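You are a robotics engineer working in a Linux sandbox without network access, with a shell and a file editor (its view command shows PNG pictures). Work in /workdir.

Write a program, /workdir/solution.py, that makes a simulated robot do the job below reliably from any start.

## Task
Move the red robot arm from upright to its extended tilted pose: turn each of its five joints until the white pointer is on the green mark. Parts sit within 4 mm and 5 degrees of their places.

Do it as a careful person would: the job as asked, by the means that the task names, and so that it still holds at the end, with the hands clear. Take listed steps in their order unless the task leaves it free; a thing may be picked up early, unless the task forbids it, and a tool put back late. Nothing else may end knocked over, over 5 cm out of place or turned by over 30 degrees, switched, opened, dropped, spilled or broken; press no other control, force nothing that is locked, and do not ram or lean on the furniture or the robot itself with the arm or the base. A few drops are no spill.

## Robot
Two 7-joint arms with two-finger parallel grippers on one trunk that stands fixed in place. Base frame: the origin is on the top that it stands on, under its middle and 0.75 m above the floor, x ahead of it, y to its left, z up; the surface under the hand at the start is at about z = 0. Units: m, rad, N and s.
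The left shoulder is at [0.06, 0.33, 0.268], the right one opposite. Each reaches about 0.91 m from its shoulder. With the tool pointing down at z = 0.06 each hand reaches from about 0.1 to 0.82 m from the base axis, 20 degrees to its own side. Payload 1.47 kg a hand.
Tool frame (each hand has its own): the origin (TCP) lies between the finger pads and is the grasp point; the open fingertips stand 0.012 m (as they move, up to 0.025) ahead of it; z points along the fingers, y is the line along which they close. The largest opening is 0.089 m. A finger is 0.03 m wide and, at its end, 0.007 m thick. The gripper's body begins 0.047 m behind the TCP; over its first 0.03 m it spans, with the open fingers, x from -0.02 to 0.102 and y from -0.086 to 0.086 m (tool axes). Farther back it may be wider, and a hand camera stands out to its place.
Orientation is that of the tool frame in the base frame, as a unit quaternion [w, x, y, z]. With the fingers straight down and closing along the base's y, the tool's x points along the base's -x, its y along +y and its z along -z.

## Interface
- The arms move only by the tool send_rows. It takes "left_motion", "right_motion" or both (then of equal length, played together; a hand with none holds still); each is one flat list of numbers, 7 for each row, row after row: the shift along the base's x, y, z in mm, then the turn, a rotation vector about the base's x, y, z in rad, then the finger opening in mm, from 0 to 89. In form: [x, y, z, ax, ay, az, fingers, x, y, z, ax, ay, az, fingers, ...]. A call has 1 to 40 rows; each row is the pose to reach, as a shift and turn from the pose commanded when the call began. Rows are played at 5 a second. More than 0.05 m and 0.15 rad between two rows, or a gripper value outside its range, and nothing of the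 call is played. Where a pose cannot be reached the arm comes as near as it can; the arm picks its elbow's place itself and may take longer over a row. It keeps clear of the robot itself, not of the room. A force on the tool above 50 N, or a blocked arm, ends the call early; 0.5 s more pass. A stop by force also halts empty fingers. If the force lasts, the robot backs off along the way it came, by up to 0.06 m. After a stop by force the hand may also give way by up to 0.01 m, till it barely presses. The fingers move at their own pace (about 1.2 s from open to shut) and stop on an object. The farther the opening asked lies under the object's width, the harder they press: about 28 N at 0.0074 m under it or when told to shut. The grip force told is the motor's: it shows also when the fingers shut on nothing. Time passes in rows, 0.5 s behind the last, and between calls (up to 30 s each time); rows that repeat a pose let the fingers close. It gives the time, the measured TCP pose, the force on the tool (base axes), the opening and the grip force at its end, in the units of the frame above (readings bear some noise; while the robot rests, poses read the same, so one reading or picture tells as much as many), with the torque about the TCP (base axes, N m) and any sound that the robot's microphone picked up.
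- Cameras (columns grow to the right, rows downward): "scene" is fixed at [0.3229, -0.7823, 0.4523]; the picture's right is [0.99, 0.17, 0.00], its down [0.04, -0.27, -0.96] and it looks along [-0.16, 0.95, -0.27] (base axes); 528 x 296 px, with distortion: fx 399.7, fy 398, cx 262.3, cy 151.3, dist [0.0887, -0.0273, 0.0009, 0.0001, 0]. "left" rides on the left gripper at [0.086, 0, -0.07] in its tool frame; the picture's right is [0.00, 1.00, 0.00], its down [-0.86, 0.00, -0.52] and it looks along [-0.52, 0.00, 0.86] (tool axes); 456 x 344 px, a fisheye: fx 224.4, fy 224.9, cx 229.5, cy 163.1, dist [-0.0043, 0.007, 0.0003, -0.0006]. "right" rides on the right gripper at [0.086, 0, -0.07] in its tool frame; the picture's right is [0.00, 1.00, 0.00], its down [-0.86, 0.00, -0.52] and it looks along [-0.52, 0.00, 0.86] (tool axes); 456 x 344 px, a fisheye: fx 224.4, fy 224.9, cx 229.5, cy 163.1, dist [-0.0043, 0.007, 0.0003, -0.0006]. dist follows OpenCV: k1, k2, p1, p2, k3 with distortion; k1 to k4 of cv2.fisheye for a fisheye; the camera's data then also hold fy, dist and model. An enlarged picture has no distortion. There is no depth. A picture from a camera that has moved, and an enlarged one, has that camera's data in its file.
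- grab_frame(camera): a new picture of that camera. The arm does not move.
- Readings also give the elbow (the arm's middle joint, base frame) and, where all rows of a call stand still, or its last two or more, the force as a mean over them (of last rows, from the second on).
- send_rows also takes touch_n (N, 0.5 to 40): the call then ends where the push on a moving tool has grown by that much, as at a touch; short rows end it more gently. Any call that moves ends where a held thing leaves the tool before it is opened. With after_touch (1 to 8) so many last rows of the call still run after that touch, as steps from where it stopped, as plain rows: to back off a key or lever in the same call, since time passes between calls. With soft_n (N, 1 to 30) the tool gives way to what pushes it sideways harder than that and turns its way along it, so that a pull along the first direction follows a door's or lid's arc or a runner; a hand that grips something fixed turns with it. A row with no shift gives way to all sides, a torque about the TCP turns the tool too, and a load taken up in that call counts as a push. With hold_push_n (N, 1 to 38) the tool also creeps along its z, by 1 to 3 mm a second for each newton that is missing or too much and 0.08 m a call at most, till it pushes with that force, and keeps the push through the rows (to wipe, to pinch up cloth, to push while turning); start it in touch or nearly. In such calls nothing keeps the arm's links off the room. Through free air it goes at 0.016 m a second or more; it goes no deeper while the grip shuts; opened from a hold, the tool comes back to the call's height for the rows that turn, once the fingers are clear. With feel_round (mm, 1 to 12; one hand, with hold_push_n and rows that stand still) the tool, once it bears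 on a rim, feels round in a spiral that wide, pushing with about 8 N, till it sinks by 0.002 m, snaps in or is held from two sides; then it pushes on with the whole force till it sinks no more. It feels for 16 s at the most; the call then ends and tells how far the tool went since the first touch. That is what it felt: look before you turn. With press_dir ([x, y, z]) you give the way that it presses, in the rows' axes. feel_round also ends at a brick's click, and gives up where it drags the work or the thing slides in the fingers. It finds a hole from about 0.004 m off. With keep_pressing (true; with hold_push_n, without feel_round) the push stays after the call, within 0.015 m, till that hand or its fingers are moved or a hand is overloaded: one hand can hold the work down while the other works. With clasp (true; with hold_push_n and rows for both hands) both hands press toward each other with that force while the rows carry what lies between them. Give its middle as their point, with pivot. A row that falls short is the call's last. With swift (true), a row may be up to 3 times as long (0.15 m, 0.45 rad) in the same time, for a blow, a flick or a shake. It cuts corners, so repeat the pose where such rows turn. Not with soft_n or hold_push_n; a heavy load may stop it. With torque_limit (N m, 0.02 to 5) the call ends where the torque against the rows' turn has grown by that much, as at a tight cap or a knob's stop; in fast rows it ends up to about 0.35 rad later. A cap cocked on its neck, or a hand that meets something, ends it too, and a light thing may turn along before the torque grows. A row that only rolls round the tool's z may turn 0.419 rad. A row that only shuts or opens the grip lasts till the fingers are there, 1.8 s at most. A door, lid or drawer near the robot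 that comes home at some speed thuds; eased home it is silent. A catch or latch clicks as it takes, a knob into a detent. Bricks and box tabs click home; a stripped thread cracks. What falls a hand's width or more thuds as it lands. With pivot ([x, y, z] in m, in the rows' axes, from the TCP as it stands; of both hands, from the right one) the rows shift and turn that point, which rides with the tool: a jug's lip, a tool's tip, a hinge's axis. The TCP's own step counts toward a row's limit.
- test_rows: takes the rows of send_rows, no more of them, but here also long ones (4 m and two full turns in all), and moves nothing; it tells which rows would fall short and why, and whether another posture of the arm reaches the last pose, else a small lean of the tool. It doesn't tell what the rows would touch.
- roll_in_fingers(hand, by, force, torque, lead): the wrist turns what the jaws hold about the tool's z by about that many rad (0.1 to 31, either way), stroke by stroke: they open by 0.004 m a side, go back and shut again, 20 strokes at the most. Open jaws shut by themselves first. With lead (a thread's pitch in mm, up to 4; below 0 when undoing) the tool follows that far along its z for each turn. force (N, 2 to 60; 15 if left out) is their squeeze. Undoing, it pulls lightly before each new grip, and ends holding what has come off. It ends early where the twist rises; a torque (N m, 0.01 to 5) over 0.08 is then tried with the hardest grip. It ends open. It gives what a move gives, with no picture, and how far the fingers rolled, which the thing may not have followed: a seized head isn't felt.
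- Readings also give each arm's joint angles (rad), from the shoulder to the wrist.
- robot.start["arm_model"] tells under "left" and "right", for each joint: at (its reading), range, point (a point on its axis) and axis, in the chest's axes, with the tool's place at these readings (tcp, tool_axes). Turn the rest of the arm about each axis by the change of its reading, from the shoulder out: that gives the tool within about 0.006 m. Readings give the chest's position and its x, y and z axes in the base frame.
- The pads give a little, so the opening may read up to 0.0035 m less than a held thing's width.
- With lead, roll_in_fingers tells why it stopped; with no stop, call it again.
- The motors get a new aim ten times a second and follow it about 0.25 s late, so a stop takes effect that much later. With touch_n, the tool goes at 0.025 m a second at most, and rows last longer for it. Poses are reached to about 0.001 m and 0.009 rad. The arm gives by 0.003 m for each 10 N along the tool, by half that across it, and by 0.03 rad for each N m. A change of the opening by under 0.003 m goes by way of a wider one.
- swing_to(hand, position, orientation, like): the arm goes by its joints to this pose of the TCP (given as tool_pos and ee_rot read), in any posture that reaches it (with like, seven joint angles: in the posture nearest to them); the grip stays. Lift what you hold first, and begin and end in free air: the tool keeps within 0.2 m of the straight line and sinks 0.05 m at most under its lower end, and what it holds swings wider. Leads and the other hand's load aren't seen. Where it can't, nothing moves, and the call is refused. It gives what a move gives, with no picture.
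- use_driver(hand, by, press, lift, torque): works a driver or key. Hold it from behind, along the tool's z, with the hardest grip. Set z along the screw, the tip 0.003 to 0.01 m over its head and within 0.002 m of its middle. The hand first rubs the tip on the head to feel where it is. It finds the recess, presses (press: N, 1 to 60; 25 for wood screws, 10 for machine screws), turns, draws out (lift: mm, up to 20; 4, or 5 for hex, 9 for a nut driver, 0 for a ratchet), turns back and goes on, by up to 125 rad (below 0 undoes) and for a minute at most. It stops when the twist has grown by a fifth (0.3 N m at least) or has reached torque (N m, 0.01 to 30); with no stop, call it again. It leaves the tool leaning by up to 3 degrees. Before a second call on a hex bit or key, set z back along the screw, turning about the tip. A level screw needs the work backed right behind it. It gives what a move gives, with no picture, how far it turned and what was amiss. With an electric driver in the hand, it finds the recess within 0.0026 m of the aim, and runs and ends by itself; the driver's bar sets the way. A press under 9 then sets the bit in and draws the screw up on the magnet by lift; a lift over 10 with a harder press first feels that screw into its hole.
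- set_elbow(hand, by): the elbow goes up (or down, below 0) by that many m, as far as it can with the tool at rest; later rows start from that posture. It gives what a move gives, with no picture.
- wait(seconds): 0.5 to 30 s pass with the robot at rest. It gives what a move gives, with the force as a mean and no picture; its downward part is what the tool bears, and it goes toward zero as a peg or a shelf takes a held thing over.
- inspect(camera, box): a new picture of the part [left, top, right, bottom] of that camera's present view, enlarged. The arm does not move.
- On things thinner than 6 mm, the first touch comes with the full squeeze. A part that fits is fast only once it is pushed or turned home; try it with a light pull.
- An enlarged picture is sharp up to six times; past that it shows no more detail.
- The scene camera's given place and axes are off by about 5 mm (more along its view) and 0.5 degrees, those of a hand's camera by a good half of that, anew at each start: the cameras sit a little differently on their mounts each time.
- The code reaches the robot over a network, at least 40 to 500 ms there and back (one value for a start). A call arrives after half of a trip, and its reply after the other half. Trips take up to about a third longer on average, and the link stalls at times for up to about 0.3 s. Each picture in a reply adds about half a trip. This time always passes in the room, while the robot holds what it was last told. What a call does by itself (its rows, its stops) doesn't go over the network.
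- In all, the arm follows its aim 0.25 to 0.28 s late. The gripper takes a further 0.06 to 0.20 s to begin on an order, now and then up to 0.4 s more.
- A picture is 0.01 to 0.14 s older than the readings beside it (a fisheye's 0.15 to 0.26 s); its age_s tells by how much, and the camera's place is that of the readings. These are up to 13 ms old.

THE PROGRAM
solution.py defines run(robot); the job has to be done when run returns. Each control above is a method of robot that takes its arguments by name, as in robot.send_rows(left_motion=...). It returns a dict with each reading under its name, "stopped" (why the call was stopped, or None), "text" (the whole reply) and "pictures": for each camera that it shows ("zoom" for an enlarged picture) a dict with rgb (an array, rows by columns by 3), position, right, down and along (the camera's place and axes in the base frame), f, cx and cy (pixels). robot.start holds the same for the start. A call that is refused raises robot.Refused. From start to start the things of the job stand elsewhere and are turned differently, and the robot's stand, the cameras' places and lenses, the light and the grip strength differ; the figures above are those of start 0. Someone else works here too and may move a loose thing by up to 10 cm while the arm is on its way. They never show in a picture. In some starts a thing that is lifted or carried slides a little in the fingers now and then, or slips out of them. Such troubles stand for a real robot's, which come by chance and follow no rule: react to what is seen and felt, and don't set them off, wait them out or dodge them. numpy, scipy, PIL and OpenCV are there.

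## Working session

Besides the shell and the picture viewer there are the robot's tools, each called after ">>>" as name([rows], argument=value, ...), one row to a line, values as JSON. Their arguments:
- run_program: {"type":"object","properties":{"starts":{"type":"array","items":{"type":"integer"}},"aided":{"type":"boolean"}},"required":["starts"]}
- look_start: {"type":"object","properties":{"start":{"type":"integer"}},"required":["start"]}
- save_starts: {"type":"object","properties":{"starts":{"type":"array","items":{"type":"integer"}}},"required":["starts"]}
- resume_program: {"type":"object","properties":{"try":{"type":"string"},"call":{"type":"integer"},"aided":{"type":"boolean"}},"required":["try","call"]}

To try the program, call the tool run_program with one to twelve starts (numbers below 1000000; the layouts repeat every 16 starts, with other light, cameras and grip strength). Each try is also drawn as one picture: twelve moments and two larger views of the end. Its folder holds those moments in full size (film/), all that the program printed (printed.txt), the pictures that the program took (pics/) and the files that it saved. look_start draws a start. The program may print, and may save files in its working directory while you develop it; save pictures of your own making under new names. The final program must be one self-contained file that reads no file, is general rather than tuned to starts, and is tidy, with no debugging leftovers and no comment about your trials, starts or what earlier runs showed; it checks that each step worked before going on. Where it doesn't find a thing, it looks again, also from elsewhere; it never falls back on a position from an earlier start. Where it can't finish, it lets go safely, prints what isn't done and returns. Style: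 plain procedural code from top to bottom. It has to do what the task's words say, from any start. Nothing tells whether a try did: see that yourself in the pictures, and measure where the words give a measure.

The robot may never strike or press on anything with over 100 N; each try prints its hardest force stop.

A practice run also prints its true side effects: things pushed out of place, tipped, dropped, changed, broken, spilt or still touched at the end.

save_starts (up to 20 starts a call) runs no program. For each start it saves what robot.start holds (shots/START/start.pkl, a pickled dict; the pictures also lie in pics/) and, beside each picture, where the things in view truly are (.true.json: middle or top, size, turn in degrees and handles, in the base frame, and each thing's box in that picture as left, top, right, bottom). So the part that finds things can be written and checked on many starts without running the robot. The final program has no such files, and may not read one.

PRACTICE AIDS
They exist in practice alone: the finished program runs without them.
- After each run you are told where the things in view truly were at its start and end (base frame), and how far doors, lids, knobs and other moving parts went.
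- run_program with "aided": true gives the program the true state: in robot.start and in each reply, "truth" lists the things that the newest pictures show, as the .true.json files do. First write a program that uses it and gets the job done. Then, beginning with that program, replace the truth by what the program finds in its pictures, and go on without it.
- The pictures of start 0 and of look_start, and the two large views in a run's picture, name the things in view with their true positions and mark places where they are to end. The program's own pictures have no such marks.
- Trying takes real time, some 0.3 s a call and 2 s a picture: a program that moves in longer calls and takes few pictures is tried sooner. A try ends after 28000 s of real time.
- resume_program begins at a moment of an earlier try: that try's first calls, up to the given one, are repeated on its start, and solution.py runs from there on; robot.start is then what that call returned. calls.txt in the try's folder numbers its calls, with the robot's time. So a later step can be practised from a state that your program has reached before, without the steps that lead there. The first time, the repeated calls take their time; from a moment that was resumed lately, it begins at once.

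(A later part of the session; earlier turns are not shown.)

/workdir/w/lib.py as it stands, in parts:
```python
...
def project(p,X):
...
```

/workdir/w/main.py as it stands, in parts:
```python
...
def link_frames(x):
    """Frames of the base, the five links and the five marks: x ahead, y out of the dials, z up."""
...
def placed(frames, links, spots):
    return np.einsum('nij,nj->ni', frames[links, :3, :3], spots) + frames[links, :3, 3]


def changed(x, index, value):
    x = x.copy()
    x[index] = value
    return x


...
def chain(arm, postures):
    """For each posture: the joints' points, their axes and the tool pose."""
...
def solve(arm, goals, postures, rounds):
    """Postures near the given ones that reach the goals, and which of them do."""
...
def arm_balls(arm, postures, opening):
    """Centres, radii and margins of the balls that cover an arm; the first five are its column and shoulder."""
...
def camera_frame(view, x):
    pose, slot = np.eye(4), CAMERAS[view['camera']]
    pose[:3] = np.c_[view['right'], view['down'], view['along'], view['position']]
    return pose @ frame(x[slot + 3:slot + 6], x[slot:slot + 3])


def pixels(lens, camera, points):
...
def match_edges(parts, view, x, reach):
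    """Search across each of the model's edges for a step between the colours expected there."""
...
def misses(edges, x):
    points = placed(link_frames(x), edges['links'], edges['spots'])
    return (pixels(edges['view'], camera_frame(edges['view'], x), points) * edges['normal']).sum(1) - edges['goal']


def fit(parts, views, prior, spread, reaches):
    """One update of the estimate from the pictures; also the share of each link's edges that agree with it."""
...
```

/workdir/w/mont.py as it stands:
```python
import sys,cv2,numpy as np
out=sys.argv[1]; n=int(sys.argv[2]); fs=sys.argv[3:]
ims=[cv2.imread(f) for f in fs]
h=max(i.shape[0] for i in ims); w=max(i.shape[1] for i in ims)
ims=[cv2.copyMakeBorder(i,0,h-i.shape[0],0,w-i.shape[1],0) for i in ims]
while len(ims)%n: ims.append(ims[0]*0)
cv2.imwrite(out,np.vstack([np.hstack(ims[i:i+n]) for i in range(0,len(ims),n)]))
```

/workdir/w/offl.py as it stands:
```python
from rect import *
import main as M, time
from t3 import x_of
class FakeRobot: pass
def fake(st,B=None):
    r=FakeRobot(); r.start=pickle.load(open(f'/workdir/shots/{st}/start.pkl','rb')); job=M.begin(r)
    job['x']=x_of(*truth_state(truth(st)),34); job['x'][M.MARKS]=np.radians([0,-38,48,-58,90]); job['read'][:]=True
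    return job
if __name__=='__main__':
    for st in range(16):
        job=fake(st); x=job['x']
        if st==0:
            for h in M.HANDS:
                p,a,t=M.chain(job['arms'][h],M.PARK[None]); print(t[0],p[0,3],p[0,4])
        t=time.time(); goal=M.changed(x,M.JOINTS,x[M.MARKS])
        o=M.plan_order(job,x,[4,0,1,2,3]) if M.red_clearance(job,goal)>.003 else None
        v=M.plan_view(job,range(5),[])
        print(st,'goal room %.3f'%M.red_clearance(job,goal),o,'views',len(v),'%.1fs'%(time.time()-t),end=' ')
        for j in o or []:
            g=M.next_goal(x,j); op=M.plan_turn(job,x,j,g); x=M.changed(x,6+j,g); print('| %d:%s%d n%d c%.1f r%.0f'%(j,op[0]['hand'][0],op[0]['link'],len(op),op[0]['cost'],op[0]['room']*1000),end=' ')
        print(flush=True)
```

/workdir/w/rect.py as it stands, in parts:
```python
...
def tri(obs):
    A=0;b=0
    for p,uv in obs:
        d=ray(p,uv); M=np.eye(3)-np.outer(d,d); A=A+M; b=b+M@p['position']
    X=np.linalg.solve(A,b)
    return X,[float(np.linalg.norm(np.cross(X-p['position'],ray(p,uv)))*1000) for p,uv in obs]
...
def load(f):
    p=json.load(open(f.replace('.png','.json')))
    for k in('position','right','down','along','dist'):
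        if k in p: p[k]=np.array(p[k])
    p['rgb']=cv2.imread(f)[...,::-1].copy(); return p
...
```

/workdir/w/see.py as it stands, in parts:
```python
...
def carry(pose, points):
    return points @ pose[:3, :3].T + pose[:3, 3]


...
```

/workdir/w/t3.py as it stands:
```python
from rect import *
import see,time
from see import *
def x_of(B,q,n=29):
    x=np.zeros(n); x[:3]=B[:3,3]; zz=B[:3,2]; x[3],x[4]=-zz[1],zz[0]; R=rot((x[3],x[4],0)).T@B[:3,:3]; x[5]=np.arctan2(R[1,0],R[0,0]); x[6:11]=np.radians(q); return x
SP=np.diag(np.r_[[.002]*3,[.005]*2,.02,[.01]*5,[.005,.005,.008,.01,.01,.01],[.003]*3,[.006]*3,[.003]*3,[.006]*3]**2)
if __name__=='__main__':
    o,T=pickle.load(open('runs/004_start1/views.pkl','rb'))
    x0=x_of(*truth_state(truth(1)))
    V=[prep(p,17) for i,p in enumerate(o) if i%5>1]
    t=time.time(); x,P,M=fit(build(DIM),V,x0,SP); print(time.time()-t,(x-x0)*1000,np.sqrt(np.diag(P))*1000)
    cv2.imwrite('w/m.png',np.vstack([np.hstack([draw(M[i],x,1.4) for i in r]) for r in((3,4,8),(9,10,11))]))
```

>>> run_program(starts=[0,11], aided=true)

```text
start 0: the program ran to its end; ended at 11 s after 6 calls; force stops 0; side effects: none; picture: runs/008_start0/film.png
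truly, at the start (base frame, m): robot arm middle [0.203, -0.025, 0.051], turned 93.0 degrees; gripper middle [0.338, -0.147, 0.27], turned to -0.0 degrees (shut -30.0, open 150.0); forearm middle [0.259, -0.045, 0.271], turned to -0.4 degrees (shut -30.0, open 80.0); wrist middle [0.303, -0.114, 0.27], turned to -0.1 degrees (shut -90.0, open 60.0); upper door latch middle [0.429, -0.365, 0.184], turned to 0.0 degrees (shut 0.0, open 90.0); upper arm middle [0.202, -0.026, 0.21], turned to -0.0 degrees (shut -70.0, open 25.0); monitor middle [0.624, 0.027, 0.347], turned to 0.0 degrees (shut -12.0, open 12.0); monitor power button middle [0.602, -0.203, 0.213], slid to -0.0 (shut 0.0, open 0.002); arm turret middle [0.19, -0.04, 0.121], turned to 45.0 degrees (shut -100.0, open 100.0); space key middle [0.471, 0.051, 0.031], slid to -0.0 (shut 0.0, open 0.004); alt key middle [0.471, 0.123, 0.03], slid to -0.0 (shut 0.0, open 0.004); letter v key middle [0.49, 0.073, 0.032], slid to -0.0 (shut 0.0, open 0.004); letter b key middle [0.49, 0.054, 0.032], slid to -0.0 (shut 0.0, open 0.004); letter c key middle [0.49, 0.092, 0.032], slid to -0.0 (shut 0.0, open 0.004); computer side door middle [0.562, -0.372, 0.106], turned to 0.0 degrees (shut 0.0, open 50.0); letter n key middle [0.49, 0.035, 0.032], slid to -0.0 (shut 0.0, open 0.004)
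truly, at the end (base frame, m): robot arm middle [0.203, -0.025, 0.051], turned 93.0 degrees; lamp head middle [0.434, -0.198, 0.678], turned to 0.0 degrees (shut -25.0, open 25.0); forearm middle [0.259, -0.045, 0.271], turned to -0.4 degrees (shut -30.0, open 80.0); gripper middle [0.338, -0.147, 0.27], turned to -0.0 degrees (shut -30.0, open 150.0); wrist middle [0.303, -0.114, 0.27], turned to -0.1 degrees (shut -90.0, open 60.0)
truly, parts that move: gripper turns from -30 (shut) to 150 (open) degrees: -0 at the start, -0 to -0 on the way, -0 at the end; forearm turns from -30 (shut) to 80 (open) degrees: -0.4 at the start, -0.4 to -0.4 on the way, -0.4 at the end; wrist turns from -90 (shut) to 60 (open) degrees: -0.1 at the start, -0.1 to -0.1 on the way, -0.1 at the end; upper door latch turns from 0 (shut) to 90 (open) degrees: 0 at the start, 0 to 0 on the way, 0 at the end; upper arm turns from -70 (shut) to 25 (open) degrees: -0 at the start, -0 to -0 on the way, -0 at the end; monitor turns from -12 (shut) to 12 (open) degrees: 0 at the start, 0 to 0 on the way, 0 at the end; monitor power button slides from 0 (shut) to 2 (open) mm: -0 at the start, -0 to -0 on the way, -0 at the end; arm turret turns from -100 (shut) to 100 (open) degrees: 45 at the start, 45 to 45 on the way, 45 at the end
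left [0.386 0.07  0.336] [ 0.599 -0.211  0.068  1.957  0.014  1.396 -2.48 ]
right [ 0.385 -0.256  0.349] [ 1.306 -0.742 -0.714  2.124 -0.459  1.618 -2.428]
True [ 1.112 -1.266  0.201  2.325 -0.813  1.219 -2.245]
True [ 1.151 -1.273  0.114  2.08  -0.809  1.527 -2.438]
lamp head {'centre': [0.434, -0.198, 0.678], 'handles': [[0.414, -0.129, 0.68]], 'pivot': [0.629, -0.249, 0.645], 'now': 0.0}
lamp arm {}
monitor {}

start 11: the program ran to its end; ended at 11 s after 6 calls; force stops 0; side effects: none; picture: runs/008_start11/film.png
truly, at the start (base frame, m): robot arm middle [0.193, -0.012, 0.05], turned -131.0 degrees; wrist middle [0.18, 0.12, 0.27], turned to -0.1 degrees (shut -90.0, open 60.0); gripper middle [0.178, 0.168, 0.27], turned to 0.0 degrees (shut -30.0, open 150.0); monitor middle [0.574, 0.077, 0.347], turned to 0.0 degrees (shut -12.0, open 12.0); forearm middle [0.164, 0.04, 0.27], turned to -0.2 degrees (shut -30.0, open 80.0); upper door latch middle [0.379, -0.315, 0.184], turned to 0.0 degrees (shut 0.0, open 90.0); upper arm middle [0.193, -0.013, 0.209], turned to -0.2 degrees (shut -70.0, open 25.0); arm turret middle [0.211, -0.011, 0.12], turned to 45.0 degrees (shut -100.0, open 100.0); computer side door middle [0.512, -0.322, 0.106], turned to 0.0 degrees (shut 0.0, open 50.0); right arrow key middle [0.422, -0.106, 0.03], slid to -0.0 (shut 0.0, open 0.004); down arrow key middle [0.422, -0.087, 0.03], slid to -0.0 (shut 0.0, open 0.004); up arrow key middle [0.441, -0.087, 0.032], slid to -0.0 (shut 0.0, open 0.004); left arrow key middle [0.422, -0.068, 0.03], slid to -0.0 (shut 0.0, open 0.004); page down key middle [0.479, -0.105, 0.034], slid to -0.0 (shut 0.0, open 0.004); alt key middle [0.421, 0.173, 0.03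], slid to -0.0 (shut 0.0, open 0.004); end key middle [0.479, -0.086, 0.034], slid to -0.0 (shut 0.0, open 0.004)
truly, at the end (base frame, m): robot arm middle [0.193, -0.012, 0.05], turned -131.0 degrees; lamp head middle [0.384, -0.148, 0.678], turned to 0.0 degrees (shut -25.0, open 25.0); gripper middle [0.178, 0.168, 0.27], turned to 0.0 degrees (shut -30.0, open 150.0); wrist middle [0.18, 0.12, 0.27], turned to -0.1 degrees (shut -90.0, open 60.0); forearm middle [0.164, 0.04, 0.27], turned to -0.2 degrees (shut -30.0, open 80.0); lamp arm middle [0.642, -0.246, 0.517], turned to 0.0 degrees (shut -10.0, open 30.0); upper arm middle [0.193, -0.013, 0.209], turned to -0.2 degrees (shut -70.0, open 25.0)
truly, parts that move: wrist turns from -90 (shut) to 60 (open) degrees: -0.1 at the start, -0.1 to -0.1 on the way, -0.1 at the end; gripper turns from -30 (shut) to 150 (open) degrees: 0 at the start, 0 to 0 on the way, 0 at the end; monitor turns from -12 (shut) to 12 (open) degrees: 0 at the start, 0 to 0 on the way, 0 at the end; forearm turns from -30 (shut) to 80 (open) degrees: -0.2 at the start, -0.2 to -0.2 on the way, -0.2 at the end; upper door latch turns from 0 (shut) to 90 (open) degrees: 0 at the start, 0 to 0 on the way, 0 at the end; upper arm turns from -70 (shut) to 25 (open) degrees: -0.2 at the start, -0.2 to -0.2 on the way, -0.2 at the end; arm turret turns from -100 (shut) to 100 (open) degrees: 45 at the start, 45 to 45 on the way, 45 at the end; computer side door turns from 0 (shut) to 50 (open) degrees: 0 at the start, 0 to 0 on the way, 0 at the end
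left [0.362 0.148 0.403] [ 1.127 -0.44  -0.426  1.916 -0.178  1.628 -2.414]
right [ 0.362 -0.149  0.388] [ 0.618 -0.405 -0.059  1.976 -0.023  1.569 -2.578]
True [ 1.228 -1.24   0.192  2.315 -0.896  1.297 -2.181]
True [ 0.807 -1.309  0.077  2.111 -0.555  1.328 -2.644]
lamp head {'centre': [0.384, -0.148, 0.678], 'handles': [[0.364, -0.079, 0.68]], 'pivot': [0.579, -0.199, 0.645], 'now': 0.0}
lamp arm {'centre': [0.642, -0.246, 0.517], 'handles': [[0.648, -0.25, 0.505]], 'pivot': [0.718, -0.302, 0.365], 'now': 0.0}
monitor {}
```

```bash
cd /workdir; ls runs/008*/pics; python w/mont.py w/m.png 2 runs/008*/pics/00[1-9]*.png runs/008*/pics/01*.png
```

```text
runs/008_start0/pics:
000_left.json
000_left.png
000_right.json
000_right.png
000_scene.json
000_scene.png
005_left.json
005_left.png
007_right.json
007_right.png

runs/008_start11/pics:
000_left.json
000_left.png
000_right.json
000_right.png
000_scene.json
000_scene.png
005_left.json
005_left.png
007_right.json
007_right.png[ WARN:0@0.029] global loadsave.cpp:275 findDecoder imread_('runs/008*/pics/01*.png'): can't open/read file: check file path/integrity
Traceback (most recent call last):
  File "/workdir/w/mont.py", line 4, in <module>
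    h=max(i.shape[0] for i in ims); w=max(i.shape[1] for i in ims)
  File "/workdir/w/mont.py", line 4, in <genexpr>
    h=max(i.shape[0] for i in ims); w=max(i.shape[1] for i in ims)
          ^^^^^^^
AttributeError: 'NoneType' object has no attribute 'shape'
```

```bash
cd /workdir; python w/mont.py w/m.png 2 runs/008*/pics/00[1-9]*.png; cat w/mont.py
```

```text
import sys,cv2,numpy as np
out=sys.argv[1]; n=int(sys.argv[2]); fs=sys.argv[3:]
ims=[cv2.imread(f) for f in fs]
h=max(i.shape[0] for i in ims); w=max(i.shape[1] for i in ims)
ims=[cv2.copyMakeBorder(i,0,h-i.shape[0],0,w-i.shape[1],0) for i in ims]
while len(ims)%n: ims.append(ims[0]*0)
cv2.imwrite(out,np.vstack([np.hstack(ims[i:i+n]) for i in range(0,len(ims),n)]))
```

View /workdir/w/m.png

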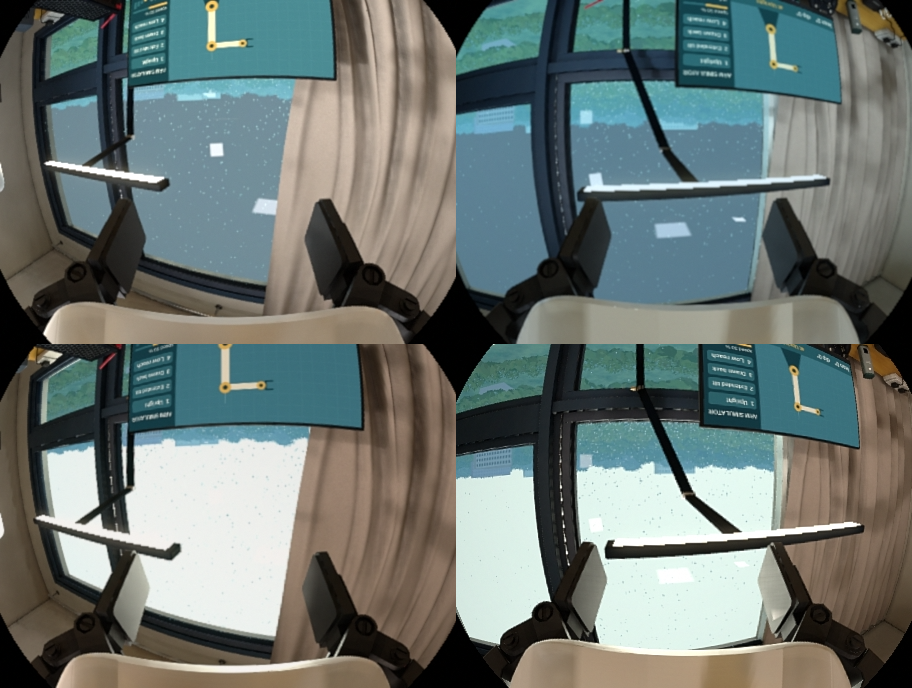

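```bash
cd /workdir; cat > w/t6.py <<'E'
from rect import *
import main as M
from scipy.optimize import least_squares
for st,pts in ((0,[((46,163),(127,190)),((166,181),(373,179))]),(11,[((36,175),(153,203)),((178,205),(406,182))])):
    o,T=pickle.load(open(f'runs/008_start{st}/views.pkl','rb'))
    for a,b in pts:
        r=least_squares(lambda X:np.r_[project(o[0],X)[0]-a,project(o[1],X)[0]-b],[.4,-.1,.68]); print(st,r.x,r.fun)
# overlay arm balls
import offl
job=offl.fake(0); o,T=pickle.load(open('runs/007_start0/views.pkl','rb'))
p=o[0]; im=cv2.resize(p['rgb'][...,::-1],None,fx=4,fy=4,interpolation=cv2.INTER_CUBIC)
q=np.array([[ 1.3,-0.6,-0.7,1.7,-0.4,1.9,-2.5]]); q,_=M.solve(job['arms']['right'],M.changed(job['aim']['right'],(2,3),.46)[None],q,20)
c,r,m=M.arm_balls(job['arms']['right'],q,.089)
for ci,ri in zip(c[0],r):
    uv=project(p,ci)[0]; cv2.circle(im,tuple((uv*4+1.5).astype(int)),int(4*ri*p['f']/np.linalg.norm(ci-p['position'])),(0,255,0),1)
print(M.chain(job['arms']['right'],q)[0]); print(c[0][14],c[0][-3:])
cv2.imwrite('w/m.png',im[250:1000,:600])
E
python w/t6.py
```

```text
0 [ 0.405 -0.379  0.672] [-0.051 -1.118  0.063  0.545]
0 [0.408 0.012 0.674] [-0.029  0.934 -0.255 -1.03 ]
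11 [ 0.351 -0.336  0.675] [ 0.09  -3.612  0.195  1.588]
11 [0.36  0.06  0.681] [ 0.071 -0.965  0.433  1.226]
[[[ 0.06  -0.33   0.268]
  [ 0.06  -0.33   0.268]
  [ 0.023 -0.487  0.512]
  [ 0.063 -0.461  0.535]
  [ 0.324 -0.302  0.707]
  [ 0.324 -0.302  0.707]
  [ 0.385 -0.256  0.61 ]]]
[ 0.324 -0.302  0.707] [[ 0.385 -0.256  0.625]
 [ 0.385 -0.256  0.67 ]
 [ 0.385 -0.256  0.715]]
```

View /workdir/w/m.png

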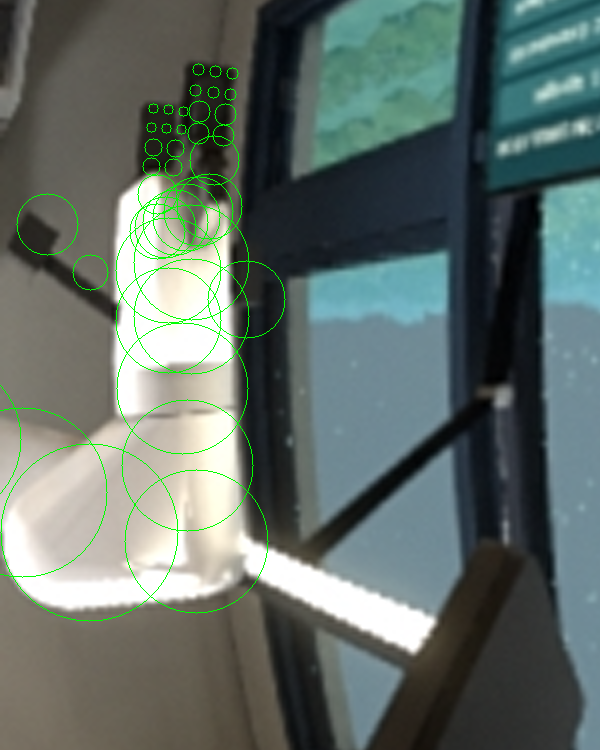

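```bash
cd /workdir; grep -B12 'LOOK False' runs/006_start0/printed.txt | grep 'fit\|False' | cut -c1-150 | head -24; cat > w/t7.py <<'E'
from rect import *
import main as M
from t3 import x_of
o,T=pickle.load(open('runs/004_start1/views.pkl','rb'))
for i,p in enumerate(o): print(i,p['rgb'].shape,p.get('model'),round(p['f']),p['position'])
E
python w/t7.py
```

```text
  fit 4 views reach 0.008 agree [265 203 114  83 182 283  23   0   0   1   8] of [269 231 238 259 221 360  24   0   0   4  49] ok False 1.8s
  fit 7 views reach 0.025 agree [588 339 153 166 286 402  36   0   0   2   8] of [596 413 330 428 355 541  48   0   0   8  77] ok False 4.4s
  fit 7 views reach 0.025 agree [591 341 153 169 277 397  37   0   0   2  11] of [598 412 326 430 349 540  48   0   0   8  77] ok False 4.4s
  fit 7 views reach 0.025 agree [589 340 152 159 266 395  37   0   0   2  13] of [598 408 324 432 349 541  48   0   0   8  77] ok False 5.1s
  fit 7 views reach 0.025 agree [591 350 156 152 212 141  37   0   0   1   0] of [619 430 323 431 351 558  48   0   0   8  45] ok False 5.1s
  fit 7 views reach 0.025 agree [589 359 150 156 184 141  37   0   0   2   0] of [635 441 319 433 334 568  48   0   0   8  30] ok False 4.5s
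  fit 7 views reach 0.025 agree [581 363 147 145 178 157  37   0   0   4   0] of [636 441 308 426 291 599  50   0   0   8  33] ok False 4.8s
  fit 7 views reach 0.025 agree [587 341 156 167 287 403  36   0   0   2   8] of [596 413 332 428 355 541  48   0   0   8  77] ok False 4.7s
  fit 7 views reach 0.025 agree [ 87  47  23 123   9   9   0   0   0   0   0] of [705 571 527 940 418 501 100   0  24 100 127] ok False 5.2s
  fit 7 views reach 0.025 agree [128 110  72  61  25  98  29   0   0   0   0] of [583 473 395 387 427 504  52   0   0  58  65] ok False 4.9s
  fit 7 views reach 0.025 agree [118  51  23 102  17  68   0   0   0   0   0] of [710 631 491 676 399 604 105   0   0  91 128] ok False 4.7s
LOOK False b [203.1 -25.5  16. ] tilt [ 0.1 -0.2] yaw 273.2 q [ -0.7 -36.7  51.5 -44.9  90.3] marks [ -0.2 -35.   50.3 -44.9  89.2] doubt [2.  3.3 2.4
  fit 4 views reach 0.008 agree [363 385 477 124 111 242  23   0   4   7  31] of [373 453 640 332 138 310  34   0  22  20  41] ok False 1.9s
  fit 7 views reach 0.025 agree [729 643 708 214 186 382  37   0   4   8  32] of [753 766 941 552 248 508  63   0  44  40  62] ok False 5.0s
  fit 7 views reach 0.025 agree [730 640 707 217 183 384  38   0   4   7  32] of [752 766 941 552 246 507  63   0  44  40  62] ok False 4.6s
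  fit 7 views reach 0.025 agree [725 624 653 147  61 134  38   0   0   1   0] of [766 800 975 592 254 509  63   0  44  40  63] ok False 4.6s
  fit 7 views reach 0.025 agree [188  62 453 208 108 311   0   0   0   9  29] of [721 766 873 529 226 488  63   0  43  40  56] ok False 4.5s
  fit 7 views reach 0.025 agree [168  56  63 111  37 158   0   0   7   2  12] of [699 777 575 254 194 498  50   0  22  23  54] ok False 4.2s
LOOK False b [203.5 -25.9  16.3] tilt [ 0.  -0.2] yaw 273.2 q [ -0.9 -36.8  50.8 -43.9  90.8] marks [ -0.1 -34.4  50.1 -45.3  89.3] doubt [1.7 1.8 1.8
  fit 4 views reach 0.008 agree [364 356 481 131 102 244  22   0   3   7  28] of [367 429 632 319 119 297  24   0  14  20  41] ok False 1.7s
  fit 7 views reach 0.025 agree [738 615 703 232 178 367  36   0   3  10  27] of [753 749 922 541 223 480  48   0  28  40  62] ok False 4.1s
  fit 7 views reach 0.025 agree [738 612 703 229 175 366  36   0   3  10  28] of [753 749 923 541 223 480  48   0  28  40  62] ok False 4.3s
  fit 7 views reach 0.025 agree [738 615 708 232 176 367  36   0   3  10  28] of [753 749 922 541 221 480  48   0  28  40  62] ok False 4.3s
  fit 7 views reach 0.025 agree [738 614 703 231 178 367  36   0   3  10  28] of [753 749 923 541 223 480  48   0  28  40  62] ok False 4.4s
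0 (344, 456, 3) fisheye 224 [0.14  0.244 0.321]
1 (456, 456, 3) None 202 [0.141 0.244 0.321]
2 (456, 456, 3) None 711 [0.141 0.244 0.321]
3 (456, 456, 3) None 746 [0.141 0.244 0.321]
4 (456, 456, 3) None 443 [0.141 0.244 0.322]
5 (344, 456, 3) fisheye 224 [0.042 0.134 0.321]
6 (456, 456, 3) None 190 [0.042 0.135 0.321]
7 (456, 456, 3) None 724 [0.042 0.135 0.321]
8 (456, 456, 3) None 724 [0.042 0.135 0.321]
9 (456, 456, 3) None 481 [0.042 0.135 0.321]
10 (344, 456, 3) fisheye 224 [0.284 0.278 0.321]
11 (456, 456, 3) None 196 [0.284 0.278 0.321]
12 (456, 456, 3) None 736 [0.284 0.278 0.321]
13 (456, 456, 3) None 720 [0.284 0.278 0.321]
14 (456, 456, 3) None 412 [0.284 0.278 0.321]
15 (344, 456, 3) fisheye 224 [0.189 0.163 0.467]
16 (456, 456, 3) None 196 [0.189 0.163 0.467]
17 (456, 456, 3) None 724 [0.189 0.163 0.467]
18 (456, 456, 3) None 792 [0.189 0.163 0.467]
19 (456, 456, 3) None 484 [0.189 0.163 0.467]
```

```bash
cd /workdir; cat > w/show.py <<'E'
from rect import *
import main as M
from t3 import x_of
def prep(p,cam):
    v=dict(p,camera=cam) if cam else dict(p)
    v['image']=cv2.GaussianBlur(v['rgb'].astype(np.float32),(0,0),.6)
    v.setdefault('balls',(np.array([[9.,9,9]]),np.array([.01]))); return v
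def draw(view,x,s=2,parts=None,reach=.0015,crop=None,dots=True):
    im=cv2.resize(view['rgb'][...,::-1],None,fx=s,fy=s,interpolation=cv2.INTER_CUBIC); im=(255*(im/255.)**.75).astype(np.uint8)
    e=M.match_edges(parts or M.PARTS,view,x,reach) if dots else None
    if e:
        uv=M.pixels(view,M.camera_frame(view,x),M.placed(M.link_frames(x),e['links'],e['spots'])); ok=e['found']&(abs(M.misses(e,x))<2*e['noise'])
        for (u,v),k in zip(uv,ok): cv2.circle(im,(int((u+.5)*s*8),int((v+.5)*s*8)),9,(255,255,0) if k else (0,255,255),-1,cv2.LINE_AA,3)
    return im
def grid(ims,n):
    h=max(i.shape[0] for i in ims); w=max(i.shape[1] for i in ims)
    ims=[cv2.copyMakeBorder(i,0,h-i.shape[0],0,w-i.shape[1],0) for i in ims]
    while len(ims)%n: ims.append(ims[0]*0)
    return np.vstack([np.hstack(ims[i:i+n]) for i in range(0,len(ims),n)])
E
cat > w/t7.py <<'E'
from show import *
import offl
o,T=pickle.load(open('runs/004_start1/views.pkl','rb'))
job=offl.fake(1); x=job['x']; x[M.MARKS]=np.radians([0,-35,50,-45,90])
V=[prep(p,'left') for i,p in enumerate(o) if i%5>1]
r=M.fit(M.PARTS,V,x,job['spread'],(.008,.004,.0025,.0015)); x=r['x']; print(r['agree'],r['total'],np.degrees(x[6:16]))
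pickle.dump(x,open('w/x004.pkl','wb'))
cv2.imwrite('w/m.png',grid([draw(V[i],x,1.45) for i in (0,3,2,8,9,11)],3))
E
python w/t7.py
```

```text
[ 757.  543. 1032.  913.  120.  240.  105.   12.   76.    0.   42.] [ 878.  670. 1108. 1332.  247.  378.  116.   27.   97.   42.   82.] [ 44.983  -0.009  -0.399  -0.114  -0.035  -0.    -34.999  50.    -45.     90.   ]
```

View /workdir/w/m.png

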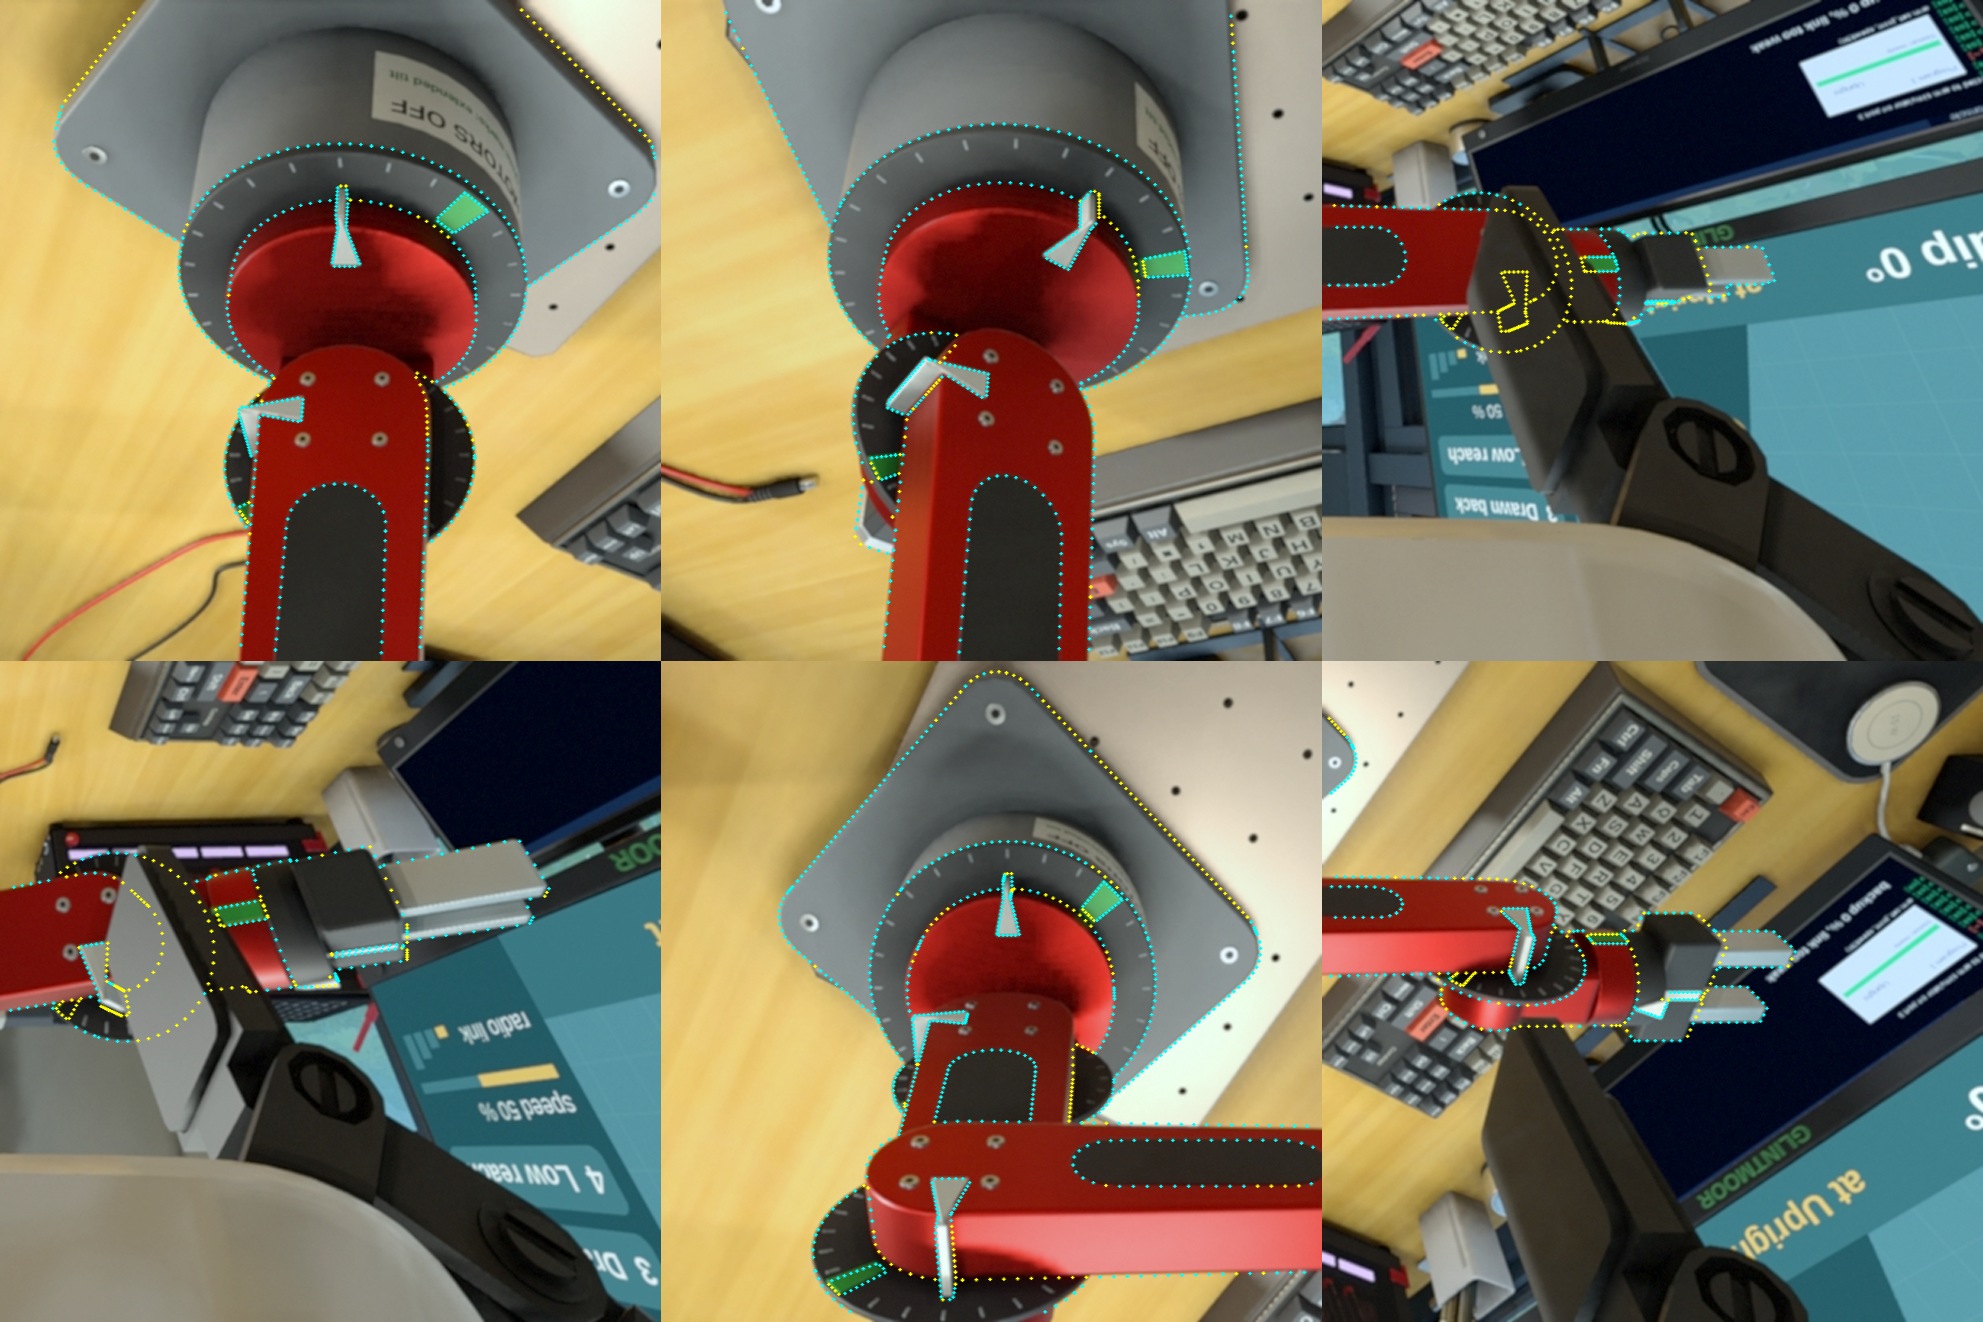

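```bash
cd /workdir; cat > w/t8.py <<'E'
from show import *
o,T=pickle.load(open('runs/004_start1/views.pkl','rb')); x=pickle.load(open('w/x004.pkl','rb'))
F=M.link_frames(x); ims=[]
for i in (19,9,14,15):
    v=prep(o[i],'left'); W=F[M.WRIST]; s=7
    A,B=np.meshgrid(np.arange(-32*s,32*s)/s,np.arange(32*s,-32*s,-1)/s)
    X=M.carry(W,np.c_[A.ravel(),np.full(A.size,13.4),B.ravel()]/1000)
    uv=M.pixels(v,M.camera_frame(v,x),X).reshape(*A.shape,2).astype(np.float32)
    im=cv2.remap(v['rgb'][...,::-1].copy(),uv[...,0],uv[...,1],cv2.INTER_CUBIC); ims.append((255*(im/255.)**.5).astype(np.uint8))
cv2.imwrite('w/m.png',grid(ims,4))
E
python w/t8.py
```

```text
(no output)
```

View /workdir/w/m.png

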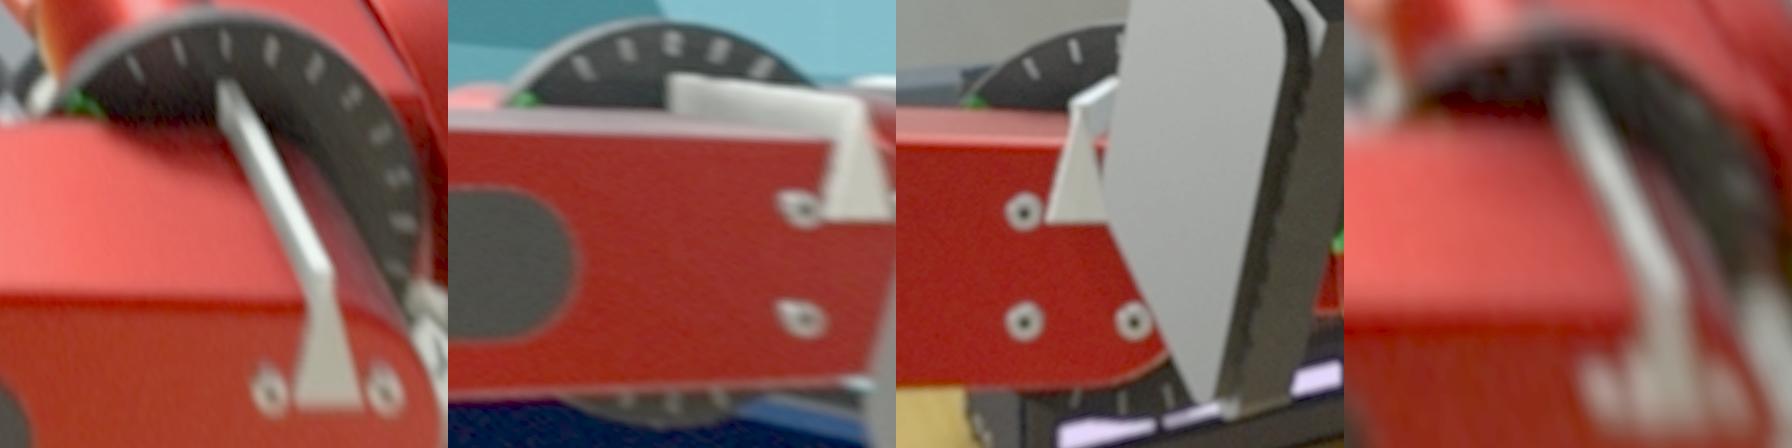

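```bash
cd /workdir; cp w/main.py w/main_v1.py; cat > w/t5.py <<'E'
from offl import *
job=fake(0)
arm=job['arms']['left']
for p in [(.23,.38,.47),(.25,.4,.47),(.25,.36,.47)]:
  for t in (.3,):
    z=np.array([0,-np.sin(t),-np.cos(t)]); x=np.array([0,np.cos(t),-np.sin(t)]); g=np.eye(4); g[:3]=np.c_[x,np.cross(z,x),z,p]
    for s in ([1.4,-.9,-.7,1.6,-.65,2.25,1.7],[1.4,-.8,-.4,1.8,-.3,2,1.7],[1.2,-.8,-.4,1.8,-.3,2,1.7]):
        q,ok=M.solve(arm,g[None],np.array([s],float),30); b=M.arm_balls(arm,q,.089)[0][0]; print(p,q[0],ok,b[[4,8,14,-1]].ravel())
E
python w/t5.py
```

```text
(0.23, 0.38, 0.47) [ 1.061 -1.187 -0.461  1.931 -0.261  2.108  2.237] [ True] [ 0.015  0.305  0.268 -0.044  0.563  0.421  0.17   0.498  0.692  0.23   0.455  0.714]
(0.23, 0.38, 0.47) [ 0.997 -1.159 -0.466  1.935 -0.239  2.092  2.181] [ True] [ 0.016  0.302  0.268 -0.056  0.552  0.428  0.168  0.495  0.693  0.23   0.455  0.714]
(0.23, 0.38, 0.47) [ 0.895 -1.113 -0.469  1.94  -0.203  2.071  2.092] [ True] [ 0.019  0.297  0.268 -0.073  0.534  0.439  0.164  0.489  0.695  0.23   0.455  0.714]
(0.25, 0.4, 0.47) [ 1.089 -1.167 -0.517  1.878 -0.315  2.119  2.186] [ True] [ 0.014  0.306  0.268 -0.033  0.565  0.425  0.188  0.515  0.693  0.25   0.475  0.714]
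(0.25, 0.4, 0.47) [ 1.022 -1.133 -0.525  1.883 -0.29   2.098  2.126] [ True] [ 0.016  0.303  0.268 -0.046  0.554  0.433  0.185  0.511  0.694  0.25   0.475  0.714]
(0.25, 0.4, 0.47) [ 0.92  -1.081 -0.531  1.889 -0.25   2.072  2.037] [ True] [ 0.019  0.298  0.268 -0.063  0.535  0.446  0.182  0.506  0.696  0.25   0.475  0.714]
(0.25, 0.36, 0.47) [ 1.101 -1.143 -0.479  1.937 -0.264  2.048  2.257] [ True] [ 0.014  0.306  0.268 -0.03   0.561  0.432  0.191  0.479  0.692  0.25   0.435  0.714]
(0.25, 0.36, 0.47) [ 1.015 -1.104 -0.481  1.941 -0.23   2.028  2.185] [ True] [ 0.016  0.302  0.268 -0.046  0.547  0.441  0.188  0.475  0.693  0.25   0.435  0.714]
(0.25, 0.36, 0.47) [ 0.912 -1.057 -0.478  1.946 -0.188  2.008  2.099] [ True] [ 0.019  0.298  0.268 -0.063  0.528  0.452  0.184  0.47   0.694  0.25   0.435  0.714]
```

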